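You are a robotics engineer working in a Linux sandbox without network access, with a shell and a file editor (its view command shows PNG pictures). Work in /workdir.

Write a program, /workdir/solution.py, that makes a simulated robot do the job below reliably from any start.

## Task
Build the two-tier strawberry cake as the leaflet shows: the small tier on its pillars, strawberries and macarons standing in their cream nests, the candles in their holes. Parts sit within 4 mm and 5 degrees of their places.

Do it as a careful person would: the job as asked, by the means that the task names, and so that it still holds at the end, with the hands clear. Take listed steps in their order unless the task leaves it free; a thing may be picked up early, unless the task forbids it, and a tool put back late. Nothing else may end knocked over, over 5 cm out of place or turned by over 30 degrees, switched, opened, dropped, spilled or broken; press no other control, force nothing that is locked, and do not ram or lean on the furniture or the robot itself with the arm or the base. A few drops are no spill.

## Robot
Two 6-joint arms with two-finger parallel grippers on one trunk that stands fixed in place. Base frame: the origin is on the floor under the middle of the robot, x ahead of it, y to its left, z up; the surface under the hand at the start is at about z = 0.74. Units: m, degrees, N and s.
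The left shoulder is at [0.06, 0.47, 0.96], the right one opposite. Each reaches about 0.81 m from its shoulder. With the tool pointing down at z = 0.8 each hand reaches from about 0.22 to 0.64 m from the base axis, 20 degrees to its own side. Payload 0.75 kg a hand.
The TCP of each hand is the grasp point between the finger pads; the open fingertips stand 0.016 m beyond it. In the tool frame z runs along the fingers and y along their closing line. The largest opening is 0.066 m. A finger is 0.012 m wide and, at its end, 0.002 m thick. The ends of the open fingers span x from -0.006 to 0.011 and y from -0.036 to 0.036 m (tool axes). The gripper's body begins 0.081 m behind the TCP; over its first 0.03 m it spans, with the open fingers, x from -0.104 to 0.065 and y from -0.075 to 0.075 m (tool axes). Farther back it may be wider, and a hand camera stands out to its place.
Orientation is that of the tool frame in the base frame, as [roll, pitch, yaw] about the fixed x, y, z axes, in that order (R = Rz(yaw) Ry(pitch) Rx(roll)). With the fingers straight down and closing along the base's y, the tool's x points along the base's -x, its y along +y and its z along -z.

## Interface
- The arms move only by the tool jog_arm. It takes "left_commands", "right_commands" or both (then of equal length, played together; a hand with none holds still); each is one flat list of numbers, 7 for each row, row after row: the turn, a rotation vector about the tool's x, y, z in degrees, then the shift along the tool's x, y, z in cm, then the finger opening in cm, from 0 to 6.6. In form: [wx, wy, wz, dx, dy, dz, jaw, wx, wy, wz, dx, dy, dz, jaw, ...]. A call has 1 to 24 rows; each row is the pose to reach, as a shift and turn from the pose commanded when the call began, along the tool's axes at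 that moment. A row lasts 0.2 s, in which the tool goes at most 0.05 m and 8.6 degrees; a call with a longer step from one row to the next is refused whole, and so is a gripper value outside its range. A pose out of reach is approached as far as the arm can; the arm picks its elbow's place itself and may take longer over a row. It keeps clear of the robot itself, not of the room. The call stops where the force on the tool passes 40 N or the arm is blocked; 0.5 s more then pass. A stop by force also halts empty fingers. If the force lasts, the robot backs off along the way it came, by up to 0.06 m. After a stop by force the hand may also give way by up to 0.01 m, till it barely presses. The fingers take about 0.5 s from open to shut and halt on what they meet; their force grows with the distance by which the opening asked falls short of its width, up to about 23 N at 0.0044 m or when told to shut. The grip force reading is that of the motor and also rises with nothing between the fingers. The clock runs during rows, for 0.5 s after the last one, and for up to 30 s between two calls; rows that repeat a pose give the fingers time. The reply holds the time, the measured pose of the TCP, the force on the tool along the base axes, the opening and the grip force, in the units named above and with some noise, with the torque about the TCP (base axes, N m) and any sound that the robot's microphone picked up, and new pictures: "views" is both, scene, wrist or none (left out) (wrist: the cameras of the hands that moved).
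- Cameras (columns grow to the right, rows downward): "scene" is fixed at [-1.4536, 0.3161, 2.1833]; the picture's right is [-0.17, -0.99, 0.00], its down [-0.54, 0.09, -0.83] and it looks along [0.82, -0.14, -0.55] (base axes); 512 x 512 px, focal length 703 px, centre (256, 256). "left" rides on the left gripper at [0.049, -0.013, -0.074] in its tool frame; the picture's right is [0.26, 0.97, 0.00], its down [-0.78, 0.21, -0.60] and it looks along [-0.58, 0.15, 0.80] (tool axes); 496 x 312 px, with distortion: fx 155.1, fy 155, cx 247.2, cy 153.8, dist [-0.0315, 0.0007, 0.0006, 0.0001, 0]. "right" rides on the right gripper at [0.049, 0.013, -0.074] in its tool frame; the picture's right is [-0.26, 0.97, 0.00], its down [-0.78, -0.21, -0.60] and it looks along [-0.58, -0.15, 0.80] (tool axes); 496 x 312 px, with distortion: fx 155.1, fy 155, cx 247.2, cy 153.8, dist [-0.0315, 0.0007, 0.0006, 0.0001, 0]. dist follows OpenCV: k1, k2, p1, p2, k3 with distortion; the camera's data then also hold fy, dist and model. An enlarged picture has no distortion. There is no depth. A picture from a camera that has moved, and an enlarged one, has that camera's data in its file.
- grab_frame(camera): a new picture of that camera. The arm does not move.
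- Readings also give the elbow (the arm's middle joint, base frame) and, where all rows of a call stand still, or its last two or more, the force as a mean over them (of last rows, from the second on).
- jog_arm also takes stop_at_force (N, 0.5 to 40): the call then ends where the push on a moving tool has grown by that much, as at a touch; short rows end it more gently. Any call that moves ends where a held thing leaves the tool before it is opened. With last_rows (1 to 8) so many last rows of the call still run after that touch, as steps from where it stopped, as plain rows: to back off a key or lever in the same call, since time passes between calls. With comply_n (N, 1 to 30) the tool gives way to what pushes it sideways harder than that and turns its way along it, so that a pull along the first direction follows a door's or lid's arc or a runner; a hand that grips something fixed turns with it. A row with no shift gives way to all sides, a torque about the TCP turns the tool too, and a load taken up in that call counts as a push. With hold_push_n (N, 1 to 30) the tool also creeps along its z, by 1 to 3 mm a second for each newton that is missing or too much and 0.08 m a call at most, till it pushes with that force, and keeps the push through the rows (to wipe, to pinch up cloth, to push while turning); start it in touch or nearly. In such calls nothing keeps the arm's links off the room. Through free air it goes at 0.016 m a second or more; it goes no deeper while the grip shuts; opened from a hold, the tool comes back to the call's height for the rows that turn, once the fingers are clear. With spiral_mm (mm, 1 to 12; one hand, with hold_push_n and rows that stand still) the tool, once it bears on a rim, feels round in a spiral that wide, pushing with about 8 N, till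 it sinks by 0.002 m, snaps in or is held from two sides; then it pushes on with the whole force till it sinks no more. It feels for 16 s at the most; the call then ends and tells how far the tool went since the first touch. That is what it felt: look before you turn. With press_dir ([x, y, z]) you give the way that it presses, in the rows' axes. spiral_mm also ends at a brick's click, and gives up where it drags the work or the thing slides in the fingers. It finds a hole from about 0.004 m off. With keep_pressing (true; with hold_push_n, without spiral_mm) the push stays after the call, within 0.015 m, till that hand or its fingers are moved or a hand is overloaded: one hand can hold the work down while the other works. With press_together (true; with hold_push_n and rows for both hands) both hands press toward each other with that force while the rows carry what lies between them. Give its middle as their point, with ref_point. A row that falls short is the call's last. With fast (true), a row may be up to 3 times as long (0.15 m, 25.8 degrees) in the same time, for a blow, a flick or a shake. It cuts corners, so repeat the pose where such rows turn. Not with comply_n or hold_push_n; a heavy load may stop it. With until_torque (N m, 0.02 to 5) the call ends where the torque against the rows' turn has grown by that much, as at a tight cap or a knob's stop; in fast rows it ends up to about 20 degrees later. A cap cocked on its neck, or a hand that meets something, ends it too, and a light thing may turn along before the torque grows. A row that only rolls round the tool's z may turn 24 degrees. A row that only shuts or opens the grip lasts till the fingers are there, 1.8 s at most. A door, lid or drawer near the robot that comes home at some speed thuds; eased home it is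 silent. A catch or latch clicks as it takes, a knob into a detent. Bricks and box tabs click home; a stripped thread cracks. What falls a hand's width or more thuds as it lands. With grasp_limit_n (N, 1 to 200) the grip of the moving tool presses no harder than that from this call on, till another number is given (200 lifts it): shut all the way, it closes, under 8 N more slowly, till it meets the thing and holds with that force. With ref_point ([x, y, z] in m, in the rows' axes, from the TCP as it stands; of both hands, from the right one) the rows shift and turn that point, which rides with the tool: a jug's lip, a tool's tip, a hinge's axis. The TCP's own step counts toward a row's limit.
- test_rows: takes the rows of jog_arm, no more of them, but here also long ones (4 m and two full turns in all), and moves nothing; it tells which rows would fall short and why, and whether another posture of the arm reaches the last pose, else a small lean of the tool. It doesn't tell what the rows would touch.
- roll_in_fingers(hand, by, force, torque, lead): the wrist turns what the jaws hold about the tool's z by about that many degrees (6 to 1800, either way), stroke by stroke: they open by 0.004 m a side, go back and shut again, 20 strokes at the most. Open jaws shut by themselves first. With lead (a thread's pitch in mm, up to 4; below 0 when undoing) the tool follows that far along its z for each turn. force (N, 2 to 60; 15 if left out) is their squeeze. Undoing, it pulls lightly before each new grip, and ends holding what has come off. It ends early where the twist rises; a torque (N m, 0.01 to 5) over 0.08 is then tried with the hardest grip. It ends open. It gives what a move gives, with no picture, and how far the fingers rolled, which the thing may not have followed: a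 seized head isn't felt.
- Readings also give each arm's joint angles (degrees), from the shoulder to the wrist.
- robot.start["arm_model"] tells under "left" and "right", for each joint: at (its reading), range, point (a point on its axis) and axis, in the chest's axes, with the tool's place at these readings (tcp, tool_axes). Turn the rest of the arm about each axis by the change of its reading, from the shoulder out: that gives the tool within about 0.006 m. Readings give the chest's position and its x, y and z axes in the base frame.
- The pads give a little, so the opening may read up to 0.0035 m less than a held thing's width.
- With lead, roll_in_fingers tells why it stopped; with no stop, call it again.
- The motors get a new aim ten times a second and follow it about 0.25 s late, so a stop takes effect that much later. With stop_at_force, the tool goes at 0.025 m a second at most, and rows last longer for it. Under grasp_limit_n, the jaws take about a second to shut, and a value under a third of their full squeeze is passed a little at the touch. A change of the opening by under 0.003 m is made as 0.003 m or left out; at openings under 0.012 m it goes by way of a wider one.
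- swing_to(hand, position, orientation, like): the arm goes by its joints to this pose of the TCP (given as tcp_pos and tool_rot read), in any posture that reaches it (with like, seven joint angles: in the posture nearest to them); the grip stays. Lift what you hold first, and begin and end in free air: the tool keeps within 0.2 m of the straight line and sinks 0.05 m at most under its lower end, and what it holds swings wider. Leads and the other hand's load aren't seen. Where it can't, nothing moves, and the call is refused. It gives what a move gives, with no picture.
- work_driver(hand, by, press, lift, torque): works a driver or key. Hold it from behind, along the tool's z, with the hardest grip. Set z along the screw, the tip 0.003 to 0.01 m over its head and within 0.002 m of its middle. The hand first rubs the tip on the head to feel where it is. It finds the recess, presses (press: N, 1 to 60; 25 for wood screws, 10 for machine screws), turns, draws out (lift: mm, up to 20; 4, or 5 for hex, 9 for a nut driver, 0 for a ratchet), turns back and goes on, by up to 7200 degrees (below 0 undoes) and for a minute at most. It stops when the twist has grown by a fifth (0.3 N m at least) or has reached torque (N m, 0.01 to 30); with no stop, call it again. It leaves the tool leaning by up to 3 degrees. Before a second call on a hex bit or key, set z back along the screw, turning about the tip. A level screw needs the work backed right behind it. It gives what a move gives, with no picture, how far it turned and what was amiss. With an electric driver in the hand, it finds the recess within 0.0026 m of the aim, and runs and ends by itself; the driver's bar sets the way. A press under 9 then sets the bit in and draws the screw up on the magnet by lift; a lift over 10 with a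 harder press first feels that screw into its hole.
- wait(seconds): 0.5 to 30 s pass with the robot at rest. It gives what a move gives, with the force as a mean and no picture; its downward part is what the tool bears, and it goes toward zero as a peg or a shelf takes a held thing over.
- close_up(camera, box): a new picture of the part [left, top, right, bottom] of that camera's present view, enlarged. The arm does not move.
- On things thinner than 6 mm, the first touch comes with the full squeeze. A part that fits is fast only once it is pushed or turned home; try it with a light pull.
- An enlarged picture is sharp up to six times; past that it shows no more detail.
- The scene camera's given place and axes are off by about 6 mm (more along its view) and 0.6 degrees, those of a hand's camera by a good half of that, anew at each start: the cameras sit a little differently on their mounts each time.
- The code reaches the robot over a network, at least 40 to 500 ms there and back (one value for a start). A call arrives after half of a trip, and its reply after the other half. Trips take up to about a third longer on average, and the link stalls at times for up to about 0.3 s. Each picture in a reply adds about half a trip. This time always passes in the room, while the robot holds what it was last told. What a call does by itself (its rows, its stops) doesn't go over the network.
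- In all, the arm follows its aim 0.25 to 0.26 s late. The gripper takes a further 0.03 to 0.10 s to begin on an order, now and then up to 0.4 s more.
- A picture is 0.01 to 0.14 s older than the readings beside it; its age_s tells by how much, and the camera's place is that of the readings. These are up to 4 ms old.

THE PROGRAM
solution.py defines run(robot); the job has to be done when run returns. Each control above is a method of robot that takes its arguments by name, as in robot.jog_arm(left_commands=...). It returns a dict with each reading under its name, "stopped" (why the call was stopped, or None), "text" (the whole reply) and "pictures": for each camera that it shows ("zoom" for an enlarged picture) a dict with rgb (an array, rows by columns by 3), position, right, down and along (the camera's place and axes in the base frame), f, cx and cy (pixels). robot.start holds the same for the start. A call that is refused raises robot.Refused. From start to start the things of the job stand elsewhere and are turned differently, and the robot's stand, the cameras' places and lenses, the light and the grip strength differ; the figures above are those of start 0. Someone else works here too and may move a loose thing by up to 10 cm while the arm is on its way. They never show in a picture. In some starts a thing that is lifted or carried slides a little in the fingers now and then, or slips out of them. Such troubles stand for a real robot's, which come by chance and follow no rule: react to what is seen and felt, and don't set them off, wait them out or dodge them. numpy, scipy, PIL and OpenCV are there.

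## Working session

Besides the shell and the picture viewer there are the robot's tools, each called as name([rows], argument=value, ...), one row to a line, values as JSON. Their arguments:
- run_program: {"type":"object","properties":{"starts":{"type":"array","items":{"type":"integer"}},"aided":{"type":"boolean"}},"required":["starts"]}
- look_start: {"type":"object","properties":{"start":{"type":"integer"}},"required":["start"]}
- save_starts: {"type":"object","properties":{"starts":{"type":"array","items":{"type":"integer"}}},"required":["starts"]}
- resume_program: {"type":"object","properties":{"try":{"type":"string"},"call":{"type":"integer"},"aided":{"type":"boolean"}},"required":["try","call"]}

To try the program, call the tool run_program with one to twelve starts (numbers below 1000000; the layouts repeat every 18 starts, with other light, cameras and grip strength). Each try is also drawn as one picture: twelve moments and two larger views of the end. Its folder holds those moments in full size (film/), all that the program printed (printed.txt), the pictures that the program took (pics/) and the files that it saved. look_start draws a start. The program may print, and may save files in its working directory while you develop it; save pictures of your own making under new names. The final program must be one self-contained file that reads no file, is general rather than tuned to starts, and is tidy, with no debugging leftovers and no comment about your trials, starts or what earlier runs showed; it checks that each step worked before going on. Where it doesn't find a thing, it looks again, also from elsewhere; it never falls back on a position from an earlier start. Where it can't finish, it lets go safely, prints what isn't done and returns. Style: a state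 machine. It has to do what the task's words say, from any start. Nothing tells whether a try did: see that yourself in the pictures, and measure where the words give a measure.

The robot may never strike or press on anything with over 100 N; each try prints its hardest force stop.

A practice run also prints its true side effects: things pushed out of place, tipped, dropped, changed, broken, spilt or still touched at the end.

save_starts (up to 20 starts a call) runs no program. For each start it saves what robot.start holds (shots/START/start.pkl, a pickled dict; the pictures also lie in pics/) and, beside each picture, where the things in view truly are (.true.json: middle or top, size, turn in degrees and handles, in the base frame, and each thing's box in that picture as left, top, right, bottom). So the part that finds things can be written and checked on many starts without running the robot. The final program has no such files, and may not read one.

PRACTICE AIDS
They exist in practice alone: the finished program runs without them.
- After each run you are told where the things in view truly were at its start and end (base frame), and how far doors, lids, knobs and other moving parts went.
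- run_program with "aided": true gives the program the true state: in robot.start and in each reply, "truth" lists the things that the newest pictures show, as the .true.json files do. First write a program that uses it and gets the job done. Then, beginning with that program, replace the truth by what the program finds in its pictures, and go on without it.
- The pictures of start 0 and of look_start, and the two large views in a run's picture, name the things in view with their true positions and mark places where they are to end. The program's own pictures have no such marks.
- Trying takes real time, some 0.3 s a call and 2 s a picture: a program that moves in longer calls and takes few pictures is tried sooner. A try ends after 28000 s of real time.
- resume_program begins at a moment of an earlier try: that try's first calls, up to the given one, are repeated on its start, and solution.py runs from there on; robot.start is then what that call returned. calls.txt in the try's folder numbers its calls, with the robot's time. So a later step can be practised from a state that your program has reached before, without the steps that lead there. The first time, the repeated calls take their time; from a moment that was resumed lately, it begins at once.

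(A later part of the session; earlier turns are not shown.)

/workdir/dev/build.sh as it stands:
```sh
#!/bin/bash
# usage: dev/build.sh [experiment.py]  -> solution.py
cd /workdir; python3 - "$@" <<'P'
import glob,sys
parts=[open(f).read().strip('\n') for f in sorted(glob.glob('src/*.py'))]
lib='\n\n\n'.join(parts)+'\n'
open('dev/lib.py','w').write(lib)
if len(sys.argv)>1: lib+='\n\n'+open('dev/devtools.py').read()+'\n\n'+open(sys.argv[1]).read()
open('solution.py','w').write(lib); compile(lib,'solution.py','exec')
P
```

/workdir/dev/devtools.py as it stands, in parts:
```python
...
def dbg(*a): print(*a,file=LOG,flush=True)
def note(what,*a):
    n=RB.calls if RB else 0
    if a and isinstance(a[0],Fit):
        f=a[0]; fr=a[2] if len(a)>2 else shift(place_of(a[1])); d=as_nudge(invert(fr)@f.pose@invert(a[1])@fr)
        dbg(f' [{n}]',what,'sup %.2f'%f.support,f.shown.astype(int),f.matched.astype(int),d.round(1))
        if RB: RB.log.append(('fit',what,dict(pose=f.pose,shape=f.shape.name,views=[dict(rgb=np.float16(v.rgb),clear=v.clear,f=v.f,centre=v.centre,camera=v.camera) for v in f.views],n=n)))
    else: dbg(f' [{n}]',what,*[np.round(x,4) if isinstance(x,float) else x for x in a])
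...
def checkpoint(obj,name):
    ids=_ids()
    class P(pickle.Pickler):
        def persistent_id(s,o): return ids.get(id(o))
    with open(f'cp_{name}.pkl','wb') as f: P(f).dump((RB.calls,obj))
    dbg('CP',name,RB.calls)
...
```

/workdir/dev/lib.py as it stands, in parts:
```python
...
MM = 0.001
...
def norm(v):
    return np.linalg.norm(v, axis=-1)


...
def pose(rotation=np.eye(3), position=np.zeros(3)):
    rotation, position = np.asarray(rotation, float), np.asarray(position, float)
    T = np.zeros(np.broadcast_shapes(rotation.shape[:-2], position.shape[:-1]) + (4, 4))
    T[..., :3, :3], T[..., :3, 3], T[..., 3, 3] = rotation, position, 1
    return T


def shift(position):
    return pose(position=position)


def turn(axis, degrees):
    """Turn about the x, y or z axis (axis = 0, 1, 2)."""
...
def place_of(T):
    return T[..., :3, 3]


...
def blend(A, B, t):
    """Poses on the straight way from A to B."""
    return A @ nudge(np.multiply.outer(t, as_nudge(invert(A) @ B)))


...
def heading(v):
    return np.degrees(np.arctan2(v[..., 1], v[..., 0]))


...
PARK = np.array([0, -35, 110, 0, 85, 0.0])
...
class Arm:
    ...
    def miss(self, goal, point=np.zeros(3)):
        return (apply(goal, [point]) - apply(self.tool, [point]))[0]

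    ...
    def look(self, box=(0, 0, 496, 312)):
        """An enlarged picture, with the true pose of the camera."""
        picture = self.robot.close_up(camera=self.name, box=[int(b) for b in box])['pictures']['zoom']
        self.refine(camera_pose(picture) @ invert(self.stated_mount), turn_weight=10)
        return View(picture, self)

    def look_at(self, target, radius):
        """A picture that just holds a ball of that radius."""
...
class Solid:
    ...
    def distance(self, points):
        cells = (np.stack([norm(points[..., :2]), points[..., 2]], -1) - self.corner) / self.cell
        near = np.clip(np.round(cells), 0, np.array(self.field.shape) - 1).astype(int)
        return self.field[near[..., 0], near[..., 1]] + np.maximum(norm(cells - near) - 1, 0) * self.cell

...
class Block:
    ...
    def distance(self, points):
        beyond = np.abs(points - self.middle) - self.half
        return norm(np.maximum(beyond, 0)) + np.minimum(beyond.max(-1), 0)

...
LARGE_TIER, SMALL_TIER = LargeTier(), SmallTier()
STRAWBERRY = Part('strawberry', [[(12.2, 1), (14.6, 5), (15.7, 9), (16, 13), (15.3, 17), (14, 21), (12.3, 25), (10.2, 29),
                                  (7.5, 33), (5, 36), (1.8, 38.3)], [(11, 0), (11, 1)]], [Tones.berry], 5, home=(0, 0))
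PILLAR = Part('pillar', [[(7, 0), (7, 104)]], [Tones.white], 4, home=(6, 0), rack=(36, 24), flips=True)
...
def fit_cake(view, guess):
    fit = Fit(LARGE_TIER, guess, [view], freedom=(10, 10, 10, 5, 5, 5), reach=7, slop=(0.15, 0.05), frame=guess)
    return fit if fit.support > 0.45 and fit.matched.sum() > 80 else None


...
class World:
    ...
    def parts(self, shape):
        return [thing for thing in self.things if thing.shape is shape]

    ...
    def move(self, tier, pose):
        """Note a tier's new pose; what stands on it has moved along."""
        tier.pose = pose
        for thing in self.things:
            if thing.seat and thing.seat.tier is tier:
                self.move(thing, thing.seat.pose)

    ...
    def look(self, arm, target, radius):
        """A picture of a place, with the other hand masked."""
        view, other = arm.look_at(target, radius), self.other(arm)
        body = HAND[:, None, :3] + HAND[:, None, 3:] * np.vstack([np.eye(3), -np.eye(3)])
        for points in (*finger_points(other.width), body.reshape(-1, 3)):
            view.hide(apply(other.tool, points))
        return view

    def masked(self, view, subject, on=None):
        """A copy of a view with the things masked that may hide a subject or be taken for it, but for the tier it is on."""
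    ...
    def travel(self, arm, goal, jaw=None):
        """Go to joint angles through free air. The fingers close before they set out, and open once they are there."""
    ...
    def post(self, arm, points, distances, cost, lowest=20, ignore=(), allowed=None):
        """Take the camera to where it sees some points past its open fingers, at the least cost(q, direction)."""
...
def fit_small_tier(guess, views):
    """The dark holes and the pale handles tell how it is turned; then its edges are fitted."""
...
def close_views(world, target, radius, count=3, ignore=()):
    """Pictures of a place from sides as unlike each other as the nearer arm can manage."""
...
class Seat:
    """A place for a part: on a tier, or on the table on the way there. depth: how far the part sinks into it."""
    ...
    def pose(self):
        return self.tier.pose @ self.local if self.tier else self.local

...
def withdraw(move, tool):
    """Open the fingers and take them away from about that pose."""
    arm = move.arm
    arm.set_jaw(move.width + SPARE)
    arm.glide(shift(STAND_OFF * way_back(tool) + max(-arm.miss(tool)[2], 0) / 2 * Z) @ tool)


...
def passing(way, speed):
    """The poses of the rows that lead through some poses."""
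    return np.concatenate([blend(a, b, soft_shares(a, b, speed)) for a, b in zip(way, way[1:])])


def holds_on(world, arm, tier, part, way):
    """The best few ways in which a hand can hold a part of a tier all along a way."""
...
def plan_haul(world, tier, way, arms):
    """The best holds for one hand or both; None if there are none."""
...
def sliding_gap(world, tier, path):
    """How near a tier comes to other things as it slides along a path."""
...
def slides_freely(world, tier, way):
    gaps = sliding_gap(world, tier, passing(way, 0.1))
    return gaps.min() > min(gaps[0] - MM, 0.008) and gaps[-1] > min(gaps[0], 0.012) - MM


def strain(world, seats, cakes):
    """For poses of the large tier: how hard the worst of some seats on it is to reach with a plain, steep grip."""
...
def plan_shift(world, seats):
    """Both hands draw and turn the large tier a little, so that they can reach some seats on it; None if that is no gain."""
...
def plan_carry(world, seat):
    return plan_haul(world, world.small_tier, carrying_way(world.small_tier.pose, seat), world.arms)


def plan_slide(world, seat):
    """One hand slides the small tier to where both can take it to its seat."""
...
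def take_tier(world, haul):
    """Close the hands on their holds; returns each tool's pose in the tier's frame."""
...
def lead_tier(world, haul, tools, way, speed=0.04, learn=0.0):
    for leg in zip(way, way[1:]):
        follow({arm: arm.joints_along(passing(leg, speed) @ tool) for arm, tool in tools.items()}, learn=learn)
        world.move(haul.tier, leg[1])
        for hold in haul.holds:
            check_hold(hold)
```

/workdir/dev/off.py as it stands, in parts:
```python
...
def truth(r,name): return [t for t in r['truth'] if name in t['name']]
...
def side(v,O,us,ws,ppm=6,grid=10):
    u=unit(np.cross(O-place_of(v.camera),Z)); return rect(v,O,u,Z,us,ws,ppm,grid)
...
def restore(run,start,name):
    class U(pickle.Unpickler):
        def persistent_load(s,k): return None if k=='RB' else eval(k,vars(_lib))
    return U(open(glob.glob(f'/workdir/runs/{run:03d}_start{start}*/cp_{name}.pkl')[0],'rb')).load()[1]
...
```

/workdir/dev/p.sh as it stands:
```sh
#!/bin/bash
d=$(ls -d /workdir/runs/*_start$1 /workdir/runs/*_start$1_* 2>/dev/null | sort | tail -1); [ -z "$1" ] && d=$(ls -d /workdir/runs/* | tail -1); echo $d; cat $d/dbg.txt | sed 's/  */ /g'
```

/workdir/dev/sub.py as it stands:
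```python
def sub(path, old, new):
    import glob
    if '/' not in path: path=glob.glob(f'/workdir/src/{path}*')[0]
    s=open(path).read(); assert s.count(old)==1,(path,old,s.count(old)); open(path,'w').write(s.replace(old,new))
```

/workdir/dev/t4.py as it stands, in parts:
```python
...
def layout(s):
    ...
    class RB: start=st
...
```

```bash
cd /workdir; python3 - <<'E'
import sys; sys.path.insert(0,'/workdir/dev')
from sub import sub
sub('10',"    return np.linalg.norm(v, axis=-1)","    return np.sqrt(np.einsum('...i,...i', v, v))")
E
dev/build.sh; cd dev; (timeout 300 python3 -u t11.py 2 3 4 5 6 7 8 9 > /tmp/a.txt & timeout 300 python3 -u t11.py 10 11 12 13 14 15 16 17 > /tmp/b.txt; wait); cat /tmp/a.txt /tmp/b.txt | tr -d "',"
```

```text
2  shift 20.0 ([(551 60 1) (536 45 18)] 0.1 0.2) 1s  shift 20.0 ([(536 45 18) (518 41 1)] 0.1 0.4) 1s
    direct None 2.9 [(417 -315 168) (386 -257 -133) (355 -199 -74)] (15 up 0.5) [(30 dn 2.0) (45 up 0.7)] 1.0
3  shift 20.0 ([(560 -12 -1) (541 -44 -18)] 0.2 0.2) 1s  shift 20.0 ([(541 -44 -18) (522 -11 -1)] 0.1 0.3) 1s
    direct None 2.5 [(352 -297 -117) (338 -248 -104) (325 -199 -91)] (15 up 0.5) [(38 up 1.1) (30 up 1.1)] 1.0
4  shift 20.0 ([(527 -34 -3) (512 -19 -14)] 0.1 0.2) 1s  shift 20.0 ([(512 -19 -14) (512 -19 -3)] 0.9 0.3) 1s
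    direct None 3.1 [(416 -325 -178) (385 -262 -128) (355 -199 -78)] (0 up 0.8) [(30 up 1.9) (45 up 0.8)] 1.1
5  shift 20.0 ([(536 -54 0) (516 -54 -12)] 0.1 0.3) 1s  shift 20.0 ([(516 -54 -12) (503 -35 -6)] 0.1 0.3) 1s
    direct None 3.4 [(441 -285 1) (398 -242 -40) (355 -199 -81)] (15 up 0.7) [(30 dn 2.2) (38 up 0.8)] 0.9
6  shift 0.1 None 0s  shift 0.4 None 0s
    direct None 3.1 [(430 -303 -157) (377 -261 -110) (325 -219 -63)] (0 up 0.8) [(30 dn 2.0) (38 up 0.7)] 1.0
7  shift 0.1 None 0s  shift 0.3 None 0s
    direct 2.7 2.9 [(347 -235 -48) (343 -217 -65) (340 -199 -82)] (15 up 0.6) [(30 up 1.7) (38 up 0.9)] 1.2
8  shift 20.0 ([(546 -45 0) (526 -45 -18)] 0.1 0.2) 1s  shift 20.0 ([(526 -45 -18) (508 -44 0)] 0.1 0.4) 1s
    direct None 2.9 [(399 -343 151) (362 -271 -149) (325 -199 -90)] (0 up 0.8) [(30 up 1.4) (30 up 1.1)] 1.0
9  shift 20.0 ([(545 -58 -6) (530 -43 -18)] 0.1 0.2) 1s  shift 20.0 ([(530 -43 -18) (526 -25 0)] 0.1 0.4) 1s
    direct None 3.0 [(410 -318 160) (382 -258 -137) (355 -199 -75)] (0 up 0.8) [(30 dn 1.9) (45 up 0.7)] 1.1
10  shift 20.0 ([(494 -39 1) (479 -53 -11)] 0.2 0.1) 1s  shift 0.4 None 0s
    direct None 3.1 [(361 -377 63) (343 -298 -4) (325 -219 -71)] (15 up 0.7) [(30 dn 1.9) (38 up 0.8)] 0.9
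11  shift 20.0 ([(530 -61 0) (530 -81 -12)] 0.1 0.3) 1s  shift 20.0 ([(530 -81 -12) (515 -46 0)] 0.1 0.4) 1s
    direct None 2.7 [(373 -322 73) (349 -260 -8) (325 -199 -90)] (7 up 1.0) [(38 up 1.1) (30 up 1.1)] 0.9
12  shift 20.0 ([(493 -5 1) (493 -25 -11)] 0.6 0.2) 10s  shift 0.4 None 0s
    direct None 3.1 [(364 -268 158) (344 -243 -136) (325 -219 -71)] (0 up 0.8) [(30 dn 1.9) (45 up 0.8)] 1.1
13  shift 0.1 None 0s  shift 0.5 None 0s
    direct None 3.5 [(374 -380 135) (319 -299 -155) (265 -219 -86)] (0 up 0.8) [(22 dn 2.0) (30 up 1.2)] 1.1
14  shift 20.0 ([(534 6 2) (514 6 20)] 0.6 0.2) 1s  shift 20.0 ([(514 6 20) (514 6 8)] 1.0 0.4) 1s
    direct None 3.0 [(348 -299 98) (344 -249 7) (340 -199 -82)] (15 up 0.7) [(30 up 1.7) (30 up 0.9)] 1.1
15  shift 0.0 None 0s  shift 0.6 None 0s
    direct None None 21.0
16  shift 20.0 ([(545 -58 1) (530 -43 -17)] 0.1 0.2) 1s  shift 20.0 ([(530 -43 -17) (526 -25 1)] 0.2 0.4) 1s
    direct None 2.6 [(363 -309 10) (344 -254 -39) (325 -199 -89)] (22 up 0.9) [(38 up 1.2) (22 up 1.0)] 1.0
17  shift 20.0 ([(525 -39 6) (505 -39 24)] 0.2 0.1) 1s  shift 2.1 ([(505 -39 24) (505 -39 18)] 0.5 0.6) 1s
    direct None 2.8 [(391 -410 159) (365 -304 -136) (340 -199 -72)] (7 up 0.6) [(30 dn 1.8) (45 up 0.7)] 1.0
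```

```bash
cd /workdir/dev; cat > t13.py <<'E'
from t4 import *
D=lambda T:(int(T[0,3]*1000),int(T[1,3]*1000),int(heading(T[:3,0])))
w=layout(15); print([(t.shape.name[:3],D(t.pose)[:2]) for t in w.things[3:] if hasattr(t.shape,'name')])
C=w.cake.pose; w.things=[t for t in w.things if t.shape not in(PILLAR,STRAWBERRY)]
import lib
f=lib.find_slide
def g(world,tier,goal):
    way=[tier.pose,blend(tier.pose,goal,.5),goal]; gaps=sliding_gap(w,tier,passing(way,.1)); print(D(goal),round(gaps.min()*1000),slides_freely(w,tier,way),plan_haul(w,tier,way,[w.arms[1]]) is not None)
lib.find_slide=g
plan_slide(w,Seat(SMALL_TIER,w.cake,shift(.105*Z)@turn(2,-90),.01))
E
python3 t13.py | head -12
```

```text
[('lar', (384, -96)), ('sma', (400, -421)), ('pil', (621, -344)), ('pil', (621, -396)), ('pil', (621, -448)), ('pil', (621, -500)), ('can', (569, -330)), ('can', (569, -376)), ('can', (569, -422)), ('can', (569, -468)), ('can', (569, -514)), ('str', (474, 235)), ('str', (525, 321)), ('str', (616, -188)), ('str', (695, 247)), ('str', (349, 242))]
(310, 140, -81) -22 False False
(280, 120, -81) -22 False False
(280, 140, -81) -22 False False
(280, 100, -96) -22 False False
(295, 140, -81) -22 False False
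(295, 120, -111) -22 False False
(265, 100, -81) -22 False False
(265, 80, -96) -22 False False
(265, 100, -96) -22 False False
(280, 120, -66) -22 False False
(280, 120, -111) -22 False False
```

```bash
cd /workdir; python3 - <<'E'
import sys; sys.path.insert(0,'/workdir/dev')
from sub import sub
sub('85','''    gaps = sliding_gap(world, tier, goals)
    costs = (norm(place_of(goals) - place_of(tier.pose)) + 5 * np.maximum(reach - 0.6, 0) + np.abs(yaw) / 1000
             + 3 * np.maximum(0.03 - gaps, 0) + world.random.uniform(0, 0.03, len(x)) + np.where(gaps > 0.012, 0, np.inf))
''','''    gaps, steps = sliding_gap(world, tier, goals), place_of(goals) - place_of(tier.pose)
    past_cake = world.cake.distance(tier.middle + np.multiply.outer(np.linspace(0, 1, 8), steps)).min(0) < 0.03
    costs = (norm(steps) + past_cake + 5 * np.maximum(reach - 0.6, 0) + np.abs(yaw) / 1000 + 3 * np.maximum(0.03 - gaps, 0)
             + world.random.uniform(0, 0.03, len(x)) + np.where(gaps > 0.012, 0, np.inf))
''')
E
dev/build.sh; cd dev; python3 t11.py 15 13 | tr -d "',"
cat > e3.py <<'E'
def st(name='small'): t=truth(RB.truth,name); return t and (t[0]['centre'],t[0]['yaw'],t[0]['tilt'])
D=lambda T:(int(T[0,3]*1000),int(T[1,3]*1000),int(heading(T[:3,0])))
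def snap(w,h):
    for m in h.holds: m.arm.look()
    dbg(st(),[(m.arm.width,m.arm.force) for m in h.holds])
def experiment(rb):
    w=restore(f'027_start0','strawberry'); t=w.small_tier; t.at_home=False; w.cake_origin=w.cake.pose
    seat=Seat(SMALL_TIER,w.cake,shift(.105*Z)@turn(2,-90),.01)
    h=plan_shift(w,[seat]); dbg('shift',[D(T) for T in h.way],h.cost)
    tools=take_tier(w,h); lead_tier(w,h,tools,h.way); dbg(st('large'),[a.miss(h.way[-1]@T)*1000 for a,T in tools.items()])
    for m in h.holds: withdraw(m,m.arm.tool)
    a=w.arms[0]; w.travel(w.arms[1],PARK); w.post(a,place_of(w.cake.pose),(.22,.3),lambda q,side:norm(q-a.q)/200-side[:,2],lowest=50,ignore=w.things)
    v=w.masked(a.look_at(place_of(w.cake.pose),.14),w.cake); f=fit_cake(v,w.cake.pose); note('cake',f,w.cake.pose); w.move(w.cake,f.pose); dbg(st('large'))
    h=plan_slide(w,seat); dbg('slide',[D(T) for T in h.way],h.cost)
    tools=take_tier(w,h); lead_tier(w,h,tools,[h.way[0]]+[shift(MM*Z)@T for T in h.way[1:]]); snap(w,h)
    for m in h.holds: withdraw(m,m.arm.tool)
    f=fit_small_tier(h.way[-1],close_views(w,t.middle,.09,2,ignore=[t])); note('small',f,h.way[-1]); t.pose=f.pose; dbg(st())
    h=plan_carry(w,seat); dbg('carry',h.cost,[m.pick[:3,2] for m in h.holds])
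    tools=take_tier(w,h); snap(w,h)
    for k in range(2): lead_tier(w,h,tools,h.way[k:k+2],learn=.3); snap(w,h); dbg([a.miss(h.way[k+1]@T)*1000 for a,T in tools.items()])
    lead_tier(w,h,tools,[h.way[2],shift(.014*Z)@h.way[3]],learn=.5); snap(w,h); dbg([a.miss(t.pose@T)*1000 for a,T in tools.items()],st('large'))
    checkpoint((w,h,tools,seat),'hover')
    lead_tier(w,h,tools,[t.pose,shift(-.001*Z)@h.way[3]]); snap(w,h); dbg([a.miss(t.pose@T)*1000 for a,T in tools.items()])
    for m in h.holds: withdraw(m,m.arm.tool)
    snap(w,h); checkpoint((w,seat),'tier')
E
./build.sh dev/e3.py
```

```text
15  shift 0.0 None 0s  shift 0.6 None 0s
    direct None None 1.9
13  shift 0.1 None 0s  shift 0.5 None 0s
    direct None 3.5 [(374 -380 135) (319 -299 -155) (265 -219 -86)] (0 up 0.8) [(22 dn 2.0) (30 up 1.2)] 1.2
```

resume_program(try="027_start0", call=390, aided=true)

```text
start 0: the program ran to its end; ended at 686 s after 0 calls; force stops 0; side effects: none; picture: runs/035_start0/film.png
truly, at the start (base frame, m): large cake tier middle [0.545, 0.018, 0.781], turned -92.0 degrees; small cake tier middle [0.382, -0.251, 0.774], turned -52.0 degrees; cake pillar middle [0.578, -0.243, 0.798], turned -82.0 degrees; cake pillar middle [0.585, -0.295, 0.798], turned -82.0 degrees; cake pillar middle [0.593, -0.346, 0.798], turned -82.0 degrees; cake pillar middle [0.6, -0.398, 0.798], turned -82.0 degrees; birthday candle middle [0.525, -0.237, 0.788], turned -82.0 degrees; birthday candle middle [0.531, -0.282, 0.788], turned -82.0 degrees; birthday candle middle [0.538, -0.328, 0.788], turned -82.0 degrees; birthday candle middle [0.544, -0.373, 0.788], turned -82.0 degrees; birthday candle middle [0.55, -0.419, 0.788], turned -82.0 degrees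; hulled strawberry middle [0.284, 0.009, 0.759], turned -70.0 degrees; hulled strawberry middle [0.505, 0.239, 0.767], turned 152.0 degrees; hulled strawberry middle [0.692, 0.319, 0.759], turned -104.0 degrees; hulled strawberry middle [0.314, 0.123, 0.759], turned 47.0 degrees; hulled strawberry middle [0.684, 0.242, 0.759], turned 104.0 degrees
truly, at the end (base frame, m): large cake tier middle [0.545, 0.018, 0.781], turned -92.0 degrees; small cake tier middle [0.382, -0.251, 0.774], turned -52.0 degrees; cake pillar middle [0.575, 0.047, 0.818], turned 6.0 degrees; cake pillar middle [0.515, 0.049, 0.818], turned -26.0 degrees; cake pillar middle [0.574, -0.013, 0.818], turned -28.0 degrees; cake pillar middle [0.513, -0.011, 0.818], turned -27.0 degrees; birthday candle middle [0.524, -0.237, 0.788], turned -82.0 degrees; birthday candle middle [0.531, -0.282, 0.788], turned -82.0 degrees; birthday candle middle [0.537, -0.328, 0.788], turned -82.0 degrees; birthday candle middle [0.544, -0.373, 0.788], turned -82.0 degrees; birthday candle middle [0.55, -0.419, 0.788], turned -82.0 degrees; hulled strawberry middle [0.482, -0.041, 0.835], turned -146.0 degrees; hulled strawberry middle [0.487, 0.08, 0.835], turned 138.0 degrees; hulled strawberry middle [0.692, 0.319, 0.759], turned -104.0 degrees; hulled strawberry middle [0.604, -0.043, 0.835], turned 27.0 degrees; hulled strawberry middle [0.607, 0.077, 0.835], turned 88.0 degrees
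ine 1893, in run
    try: experiment(rb)
         ~~~~~~~~~~^^^^
  File "solution.py", line 1915, in experiment
    h=plan_shift(w,[seat]); dbg('shift',[D(T) for T in h.way],h.cost)
                                                       ^^^^^
AttributeError: 'NoneType' object has no attribute 'way'
```

```bash
cd /workdir; dev/p.sh 0 | sed 's/array//g'
```

```text
/workdir/runs/035_start0
Traceback (most recent call last):
 File "solution.py", line 1893, in run
 try: experiment(rb)
 ~~~~~~~~~~^^^^
 File "solution.py", line 1915, in experiment
 h=plan_shift(w,[seat]); dbg('shift',[D(T) for T in h.way],h.cost)
 ^^^^^
AttributeError: 'NoneType' object has no attribute 'way'

real 0 cpu 0 sim 686.0 {}
```

```bash
cd /workdir/dev; cat > t13.py <<'E'
from off import *
import lib
D=lambda T:(int(T[0,3]*1000),int(T[1,3]*1000),int(heading(T[:3,0])))
w=restore(27,0,'strawberry'); w.cake_origin=w.cake.pose
seat=Seat(SMALL_TIER,w.cake,shift(.105*Z)@turn(2,-90),.01)
print(strain(w,[seat],w.cake.pose[None]),sliding_gap(w,w.cake,w.cake.pose[None]),D(w.cake.pose))
goal=shift([-.03,0,0])@w.cake.pose; way=[w.cake.pose,goal]
print(strain(w,[seat],goal[None]),slides_freely(w,w.cake,way),sliding_gap(w,w.cake,passing(way,.1))*1000)
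for a in w.arms: print([[round(float(m.cost),1) for m in holds_on(w,a,w.cake,p,way)][:3] for p in w.parts(PILLAR)])
print(plan_haul(w,w.cake,way,w.arms))
E
python3 t13.py
```

```text
[0.48] [-0.02] (548, 19, -1)
[0.36] True [-15.32 -14.7  -12.99 -10.5   -8.99  -5.12  -1.11   4.64   8.91  13.22  16.1   17.15]
[[0.0, 0.0, 0.1], [0.1, 0.6, 1.5], [0.0, 0.0, 0.0], [0.0, 0.0, 0.0]]
[[0.0, 0.0, 0.1], [0.0, 0.1, 0.1], [0.0, 0.0, 0.1], [6.7]]
<lib.Haul object at 0x7f0475f03620>
```

```bash
cd /workdir/dev; python3 - <<'E'
from sub import sub
sub('/workdir/dev/e3.py',"h=plan_shift(w,[seat]);","h=plan_haul(w,w.cake,[w.cake.pose,shift([-.035,-.01,0])@w.cake.pose@turn(2,-8)],w.arms);")
E
./build.sh dev/e3.py
```

```text
(no output)
```

resume_program(try="027_start0", call=390, aided=true)

```text
start 0: the program ran to its end; ended at 788 s after 35 calls; force stops 0; side effects: none; picture: runs/036_start0/film.png
truly, at the start (base frame, m): large cake tier middle [0.545, 0.018, 0.781], turned -92.0 degrees; small cake tier middle [0.382, -0.251, 0.774], turned -52.0 degrees; cake pillar middle [0.578, -0.243, 0.798], turned -82.0 degrees; cake pillar middle [0.585, -0.295, 0.798], turned -82.0 degrees; cake pillar middle [0.593, -0.346, 0.798], turned -82.0 degrees; cake pillar middle [0.6, -0.398, 0.798], turned -82.0 degrees; birthday candle middle [0.525, -0.237, 0.788], turned -82.0 degrees; birthday candle middle [0.531, -0.282, 0.788], turned -82.0 degrees; birthday candle middle [0.538, -0.328, 0.788], turned -82.0 degrees; birthday candle middle [0.544, -0.373, 0.788], turned -82.0 degrees; birthday candle middle [0.55, -0.419, 0.788], turned -82.0 degrees; hulled strawberry middle [0.284, 0.009, 0.759], turned -70.0 degrees; hulled strawberry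 middle [0.505, 0.239, 0.767], turned 152.0 degrees; hulled strawberry middle [0.692, 0.319, 0.759], turned -104.0 degrees; hulled strawberry middle [0.314, 0.123, 0.759], turned 47.0 degrees; hulled strawberry middle [0.684, 0.242, 0.759], turned 104.0 degrees
truly, at the end (base frame, m): large cake tier middle [0.515, 0.008, 0.781], turned -94.0 degrees; small cake tier middle [0.343, -0.218, 0.774], turned -53.0 degrees; cake pillar middle [0.548, 0.036, 0.818], turned 4.0 degrees; cake pillar middle [0.487, 0.04, 0.818], turned -28.0 degrees; cake pillar middle [0.544, -0.024, 0.818], turned -30.0 degrees; cake pillar middle [0.484, -0.02, 0.818], turned -37.0 degrees; birthday candle middle [0.524, -0.237, 0.788], turned -82.0 degrees; birthday candle middle [0.531, -0.282, 0.788], turned -82.0 degrees; birthday candle middle [0.537, -0.328, 0.788], turned -82.0 degrees; birthday candle middle [0.544, -0.373, 0.788], turned -82.0 degrees; birthday candle middle [0.55, -0.419, 0.788], turned -82.0 degrees; hulled strawberry middle [0.452, -0.048, 0.835], turned -148.0 degrees; hulled strawberry middle [0.46, 0.072, 0.835], turned 136.0 degrees; hulled strawberry middle [0.692, 0.319, 0.759], turned -104.0 degrees; hulled strawberry middle [0.572, -0.055, 0.835], turned 25.0 degrees; hulled strawberry middle [0.58, 0.064, 0.835], turned 86.0 degrees
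ead_tier(w,h,tools,[h.way[0]]+[shift(MM*Z)@T for T in h.way[1:]]); snap(w,h)
  File "solution.py", line 1835, in take_tier
    come_near(world, hold)
    ~~~~~~~~~^^^^^^^^^^^^^
  File "solution.py", line 1502, in come_near
    raise Astray(part)
<run_path>.Astray: the small tier is not where it was
```

```bash
cd /workdir; dev/p.sh 0 | sed 's/array//g'
```

```text
/workdir/runs/036_start0
shift [(548, 19, -1), (513, 9, -9)] 0.25644637696427713
 [394] near sup 0.92 [63] [58] [-0.5 0.7 -0.7 0.1 -0.3 0. ]
 [398] take [-0.32 2.99 -1.42]
 [406] take [-0.83 0.37 2.07]
 [407] width 0.0132 0.014
 [409] near sup 0.97 [64] [62] [-0.6 -1.6 -0.5 0.2 -0.2 0.4]
 [411] take [ 0.66 -0.23 -0.22]
 [412] width 0.0132 0.014
([0.516, 0.008, 0.781], -94.0, 0) [([-3.48, -4.91, 0.39]), ([-7.03, 4.45, -0.61])]
 [421] cake sup 0.72 [279] [202] [ 6.4 -0.5 -0.8 0.3 -0.6 6.3]
([0.515, 0.008, 0.781], -94.0, 0)
slide [(386, -249, -51), (370, -224, -64), (355, -199, -78)] 2.9094518844731496
 [425] near sup 0.04 [74] [3] [-1.1 2.6 -0.3 -0.2 -0.1 0. ]
Traceback (most recent call last):
 File "solution.py", line 1893, in run
 try: experiment(rb)
 ~~~~~~~~~~^^^^
 File "solution.py", line 1921, in experiment
 tools=take_tier(w,h); lead_tier(w,h,tools,[h.way[0]]+[shift(MM*Z)@T for T in h.way[1:]]); snap(w,h)
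 File "solution.py", line 1835, in take_tier
 come_near(world, hold)
 ~~~~~~~~~^^^^^^^^^^^^^
 File "solution.py", line 1502, in come_near
 raise Astray(part)
<run_path>.Astray: the small tier is not where it was

real 80 cpu 4 sim 787.9 {'jog_arm': ([31., 74.]), 'close_up': ([4. , 2.8])}
```

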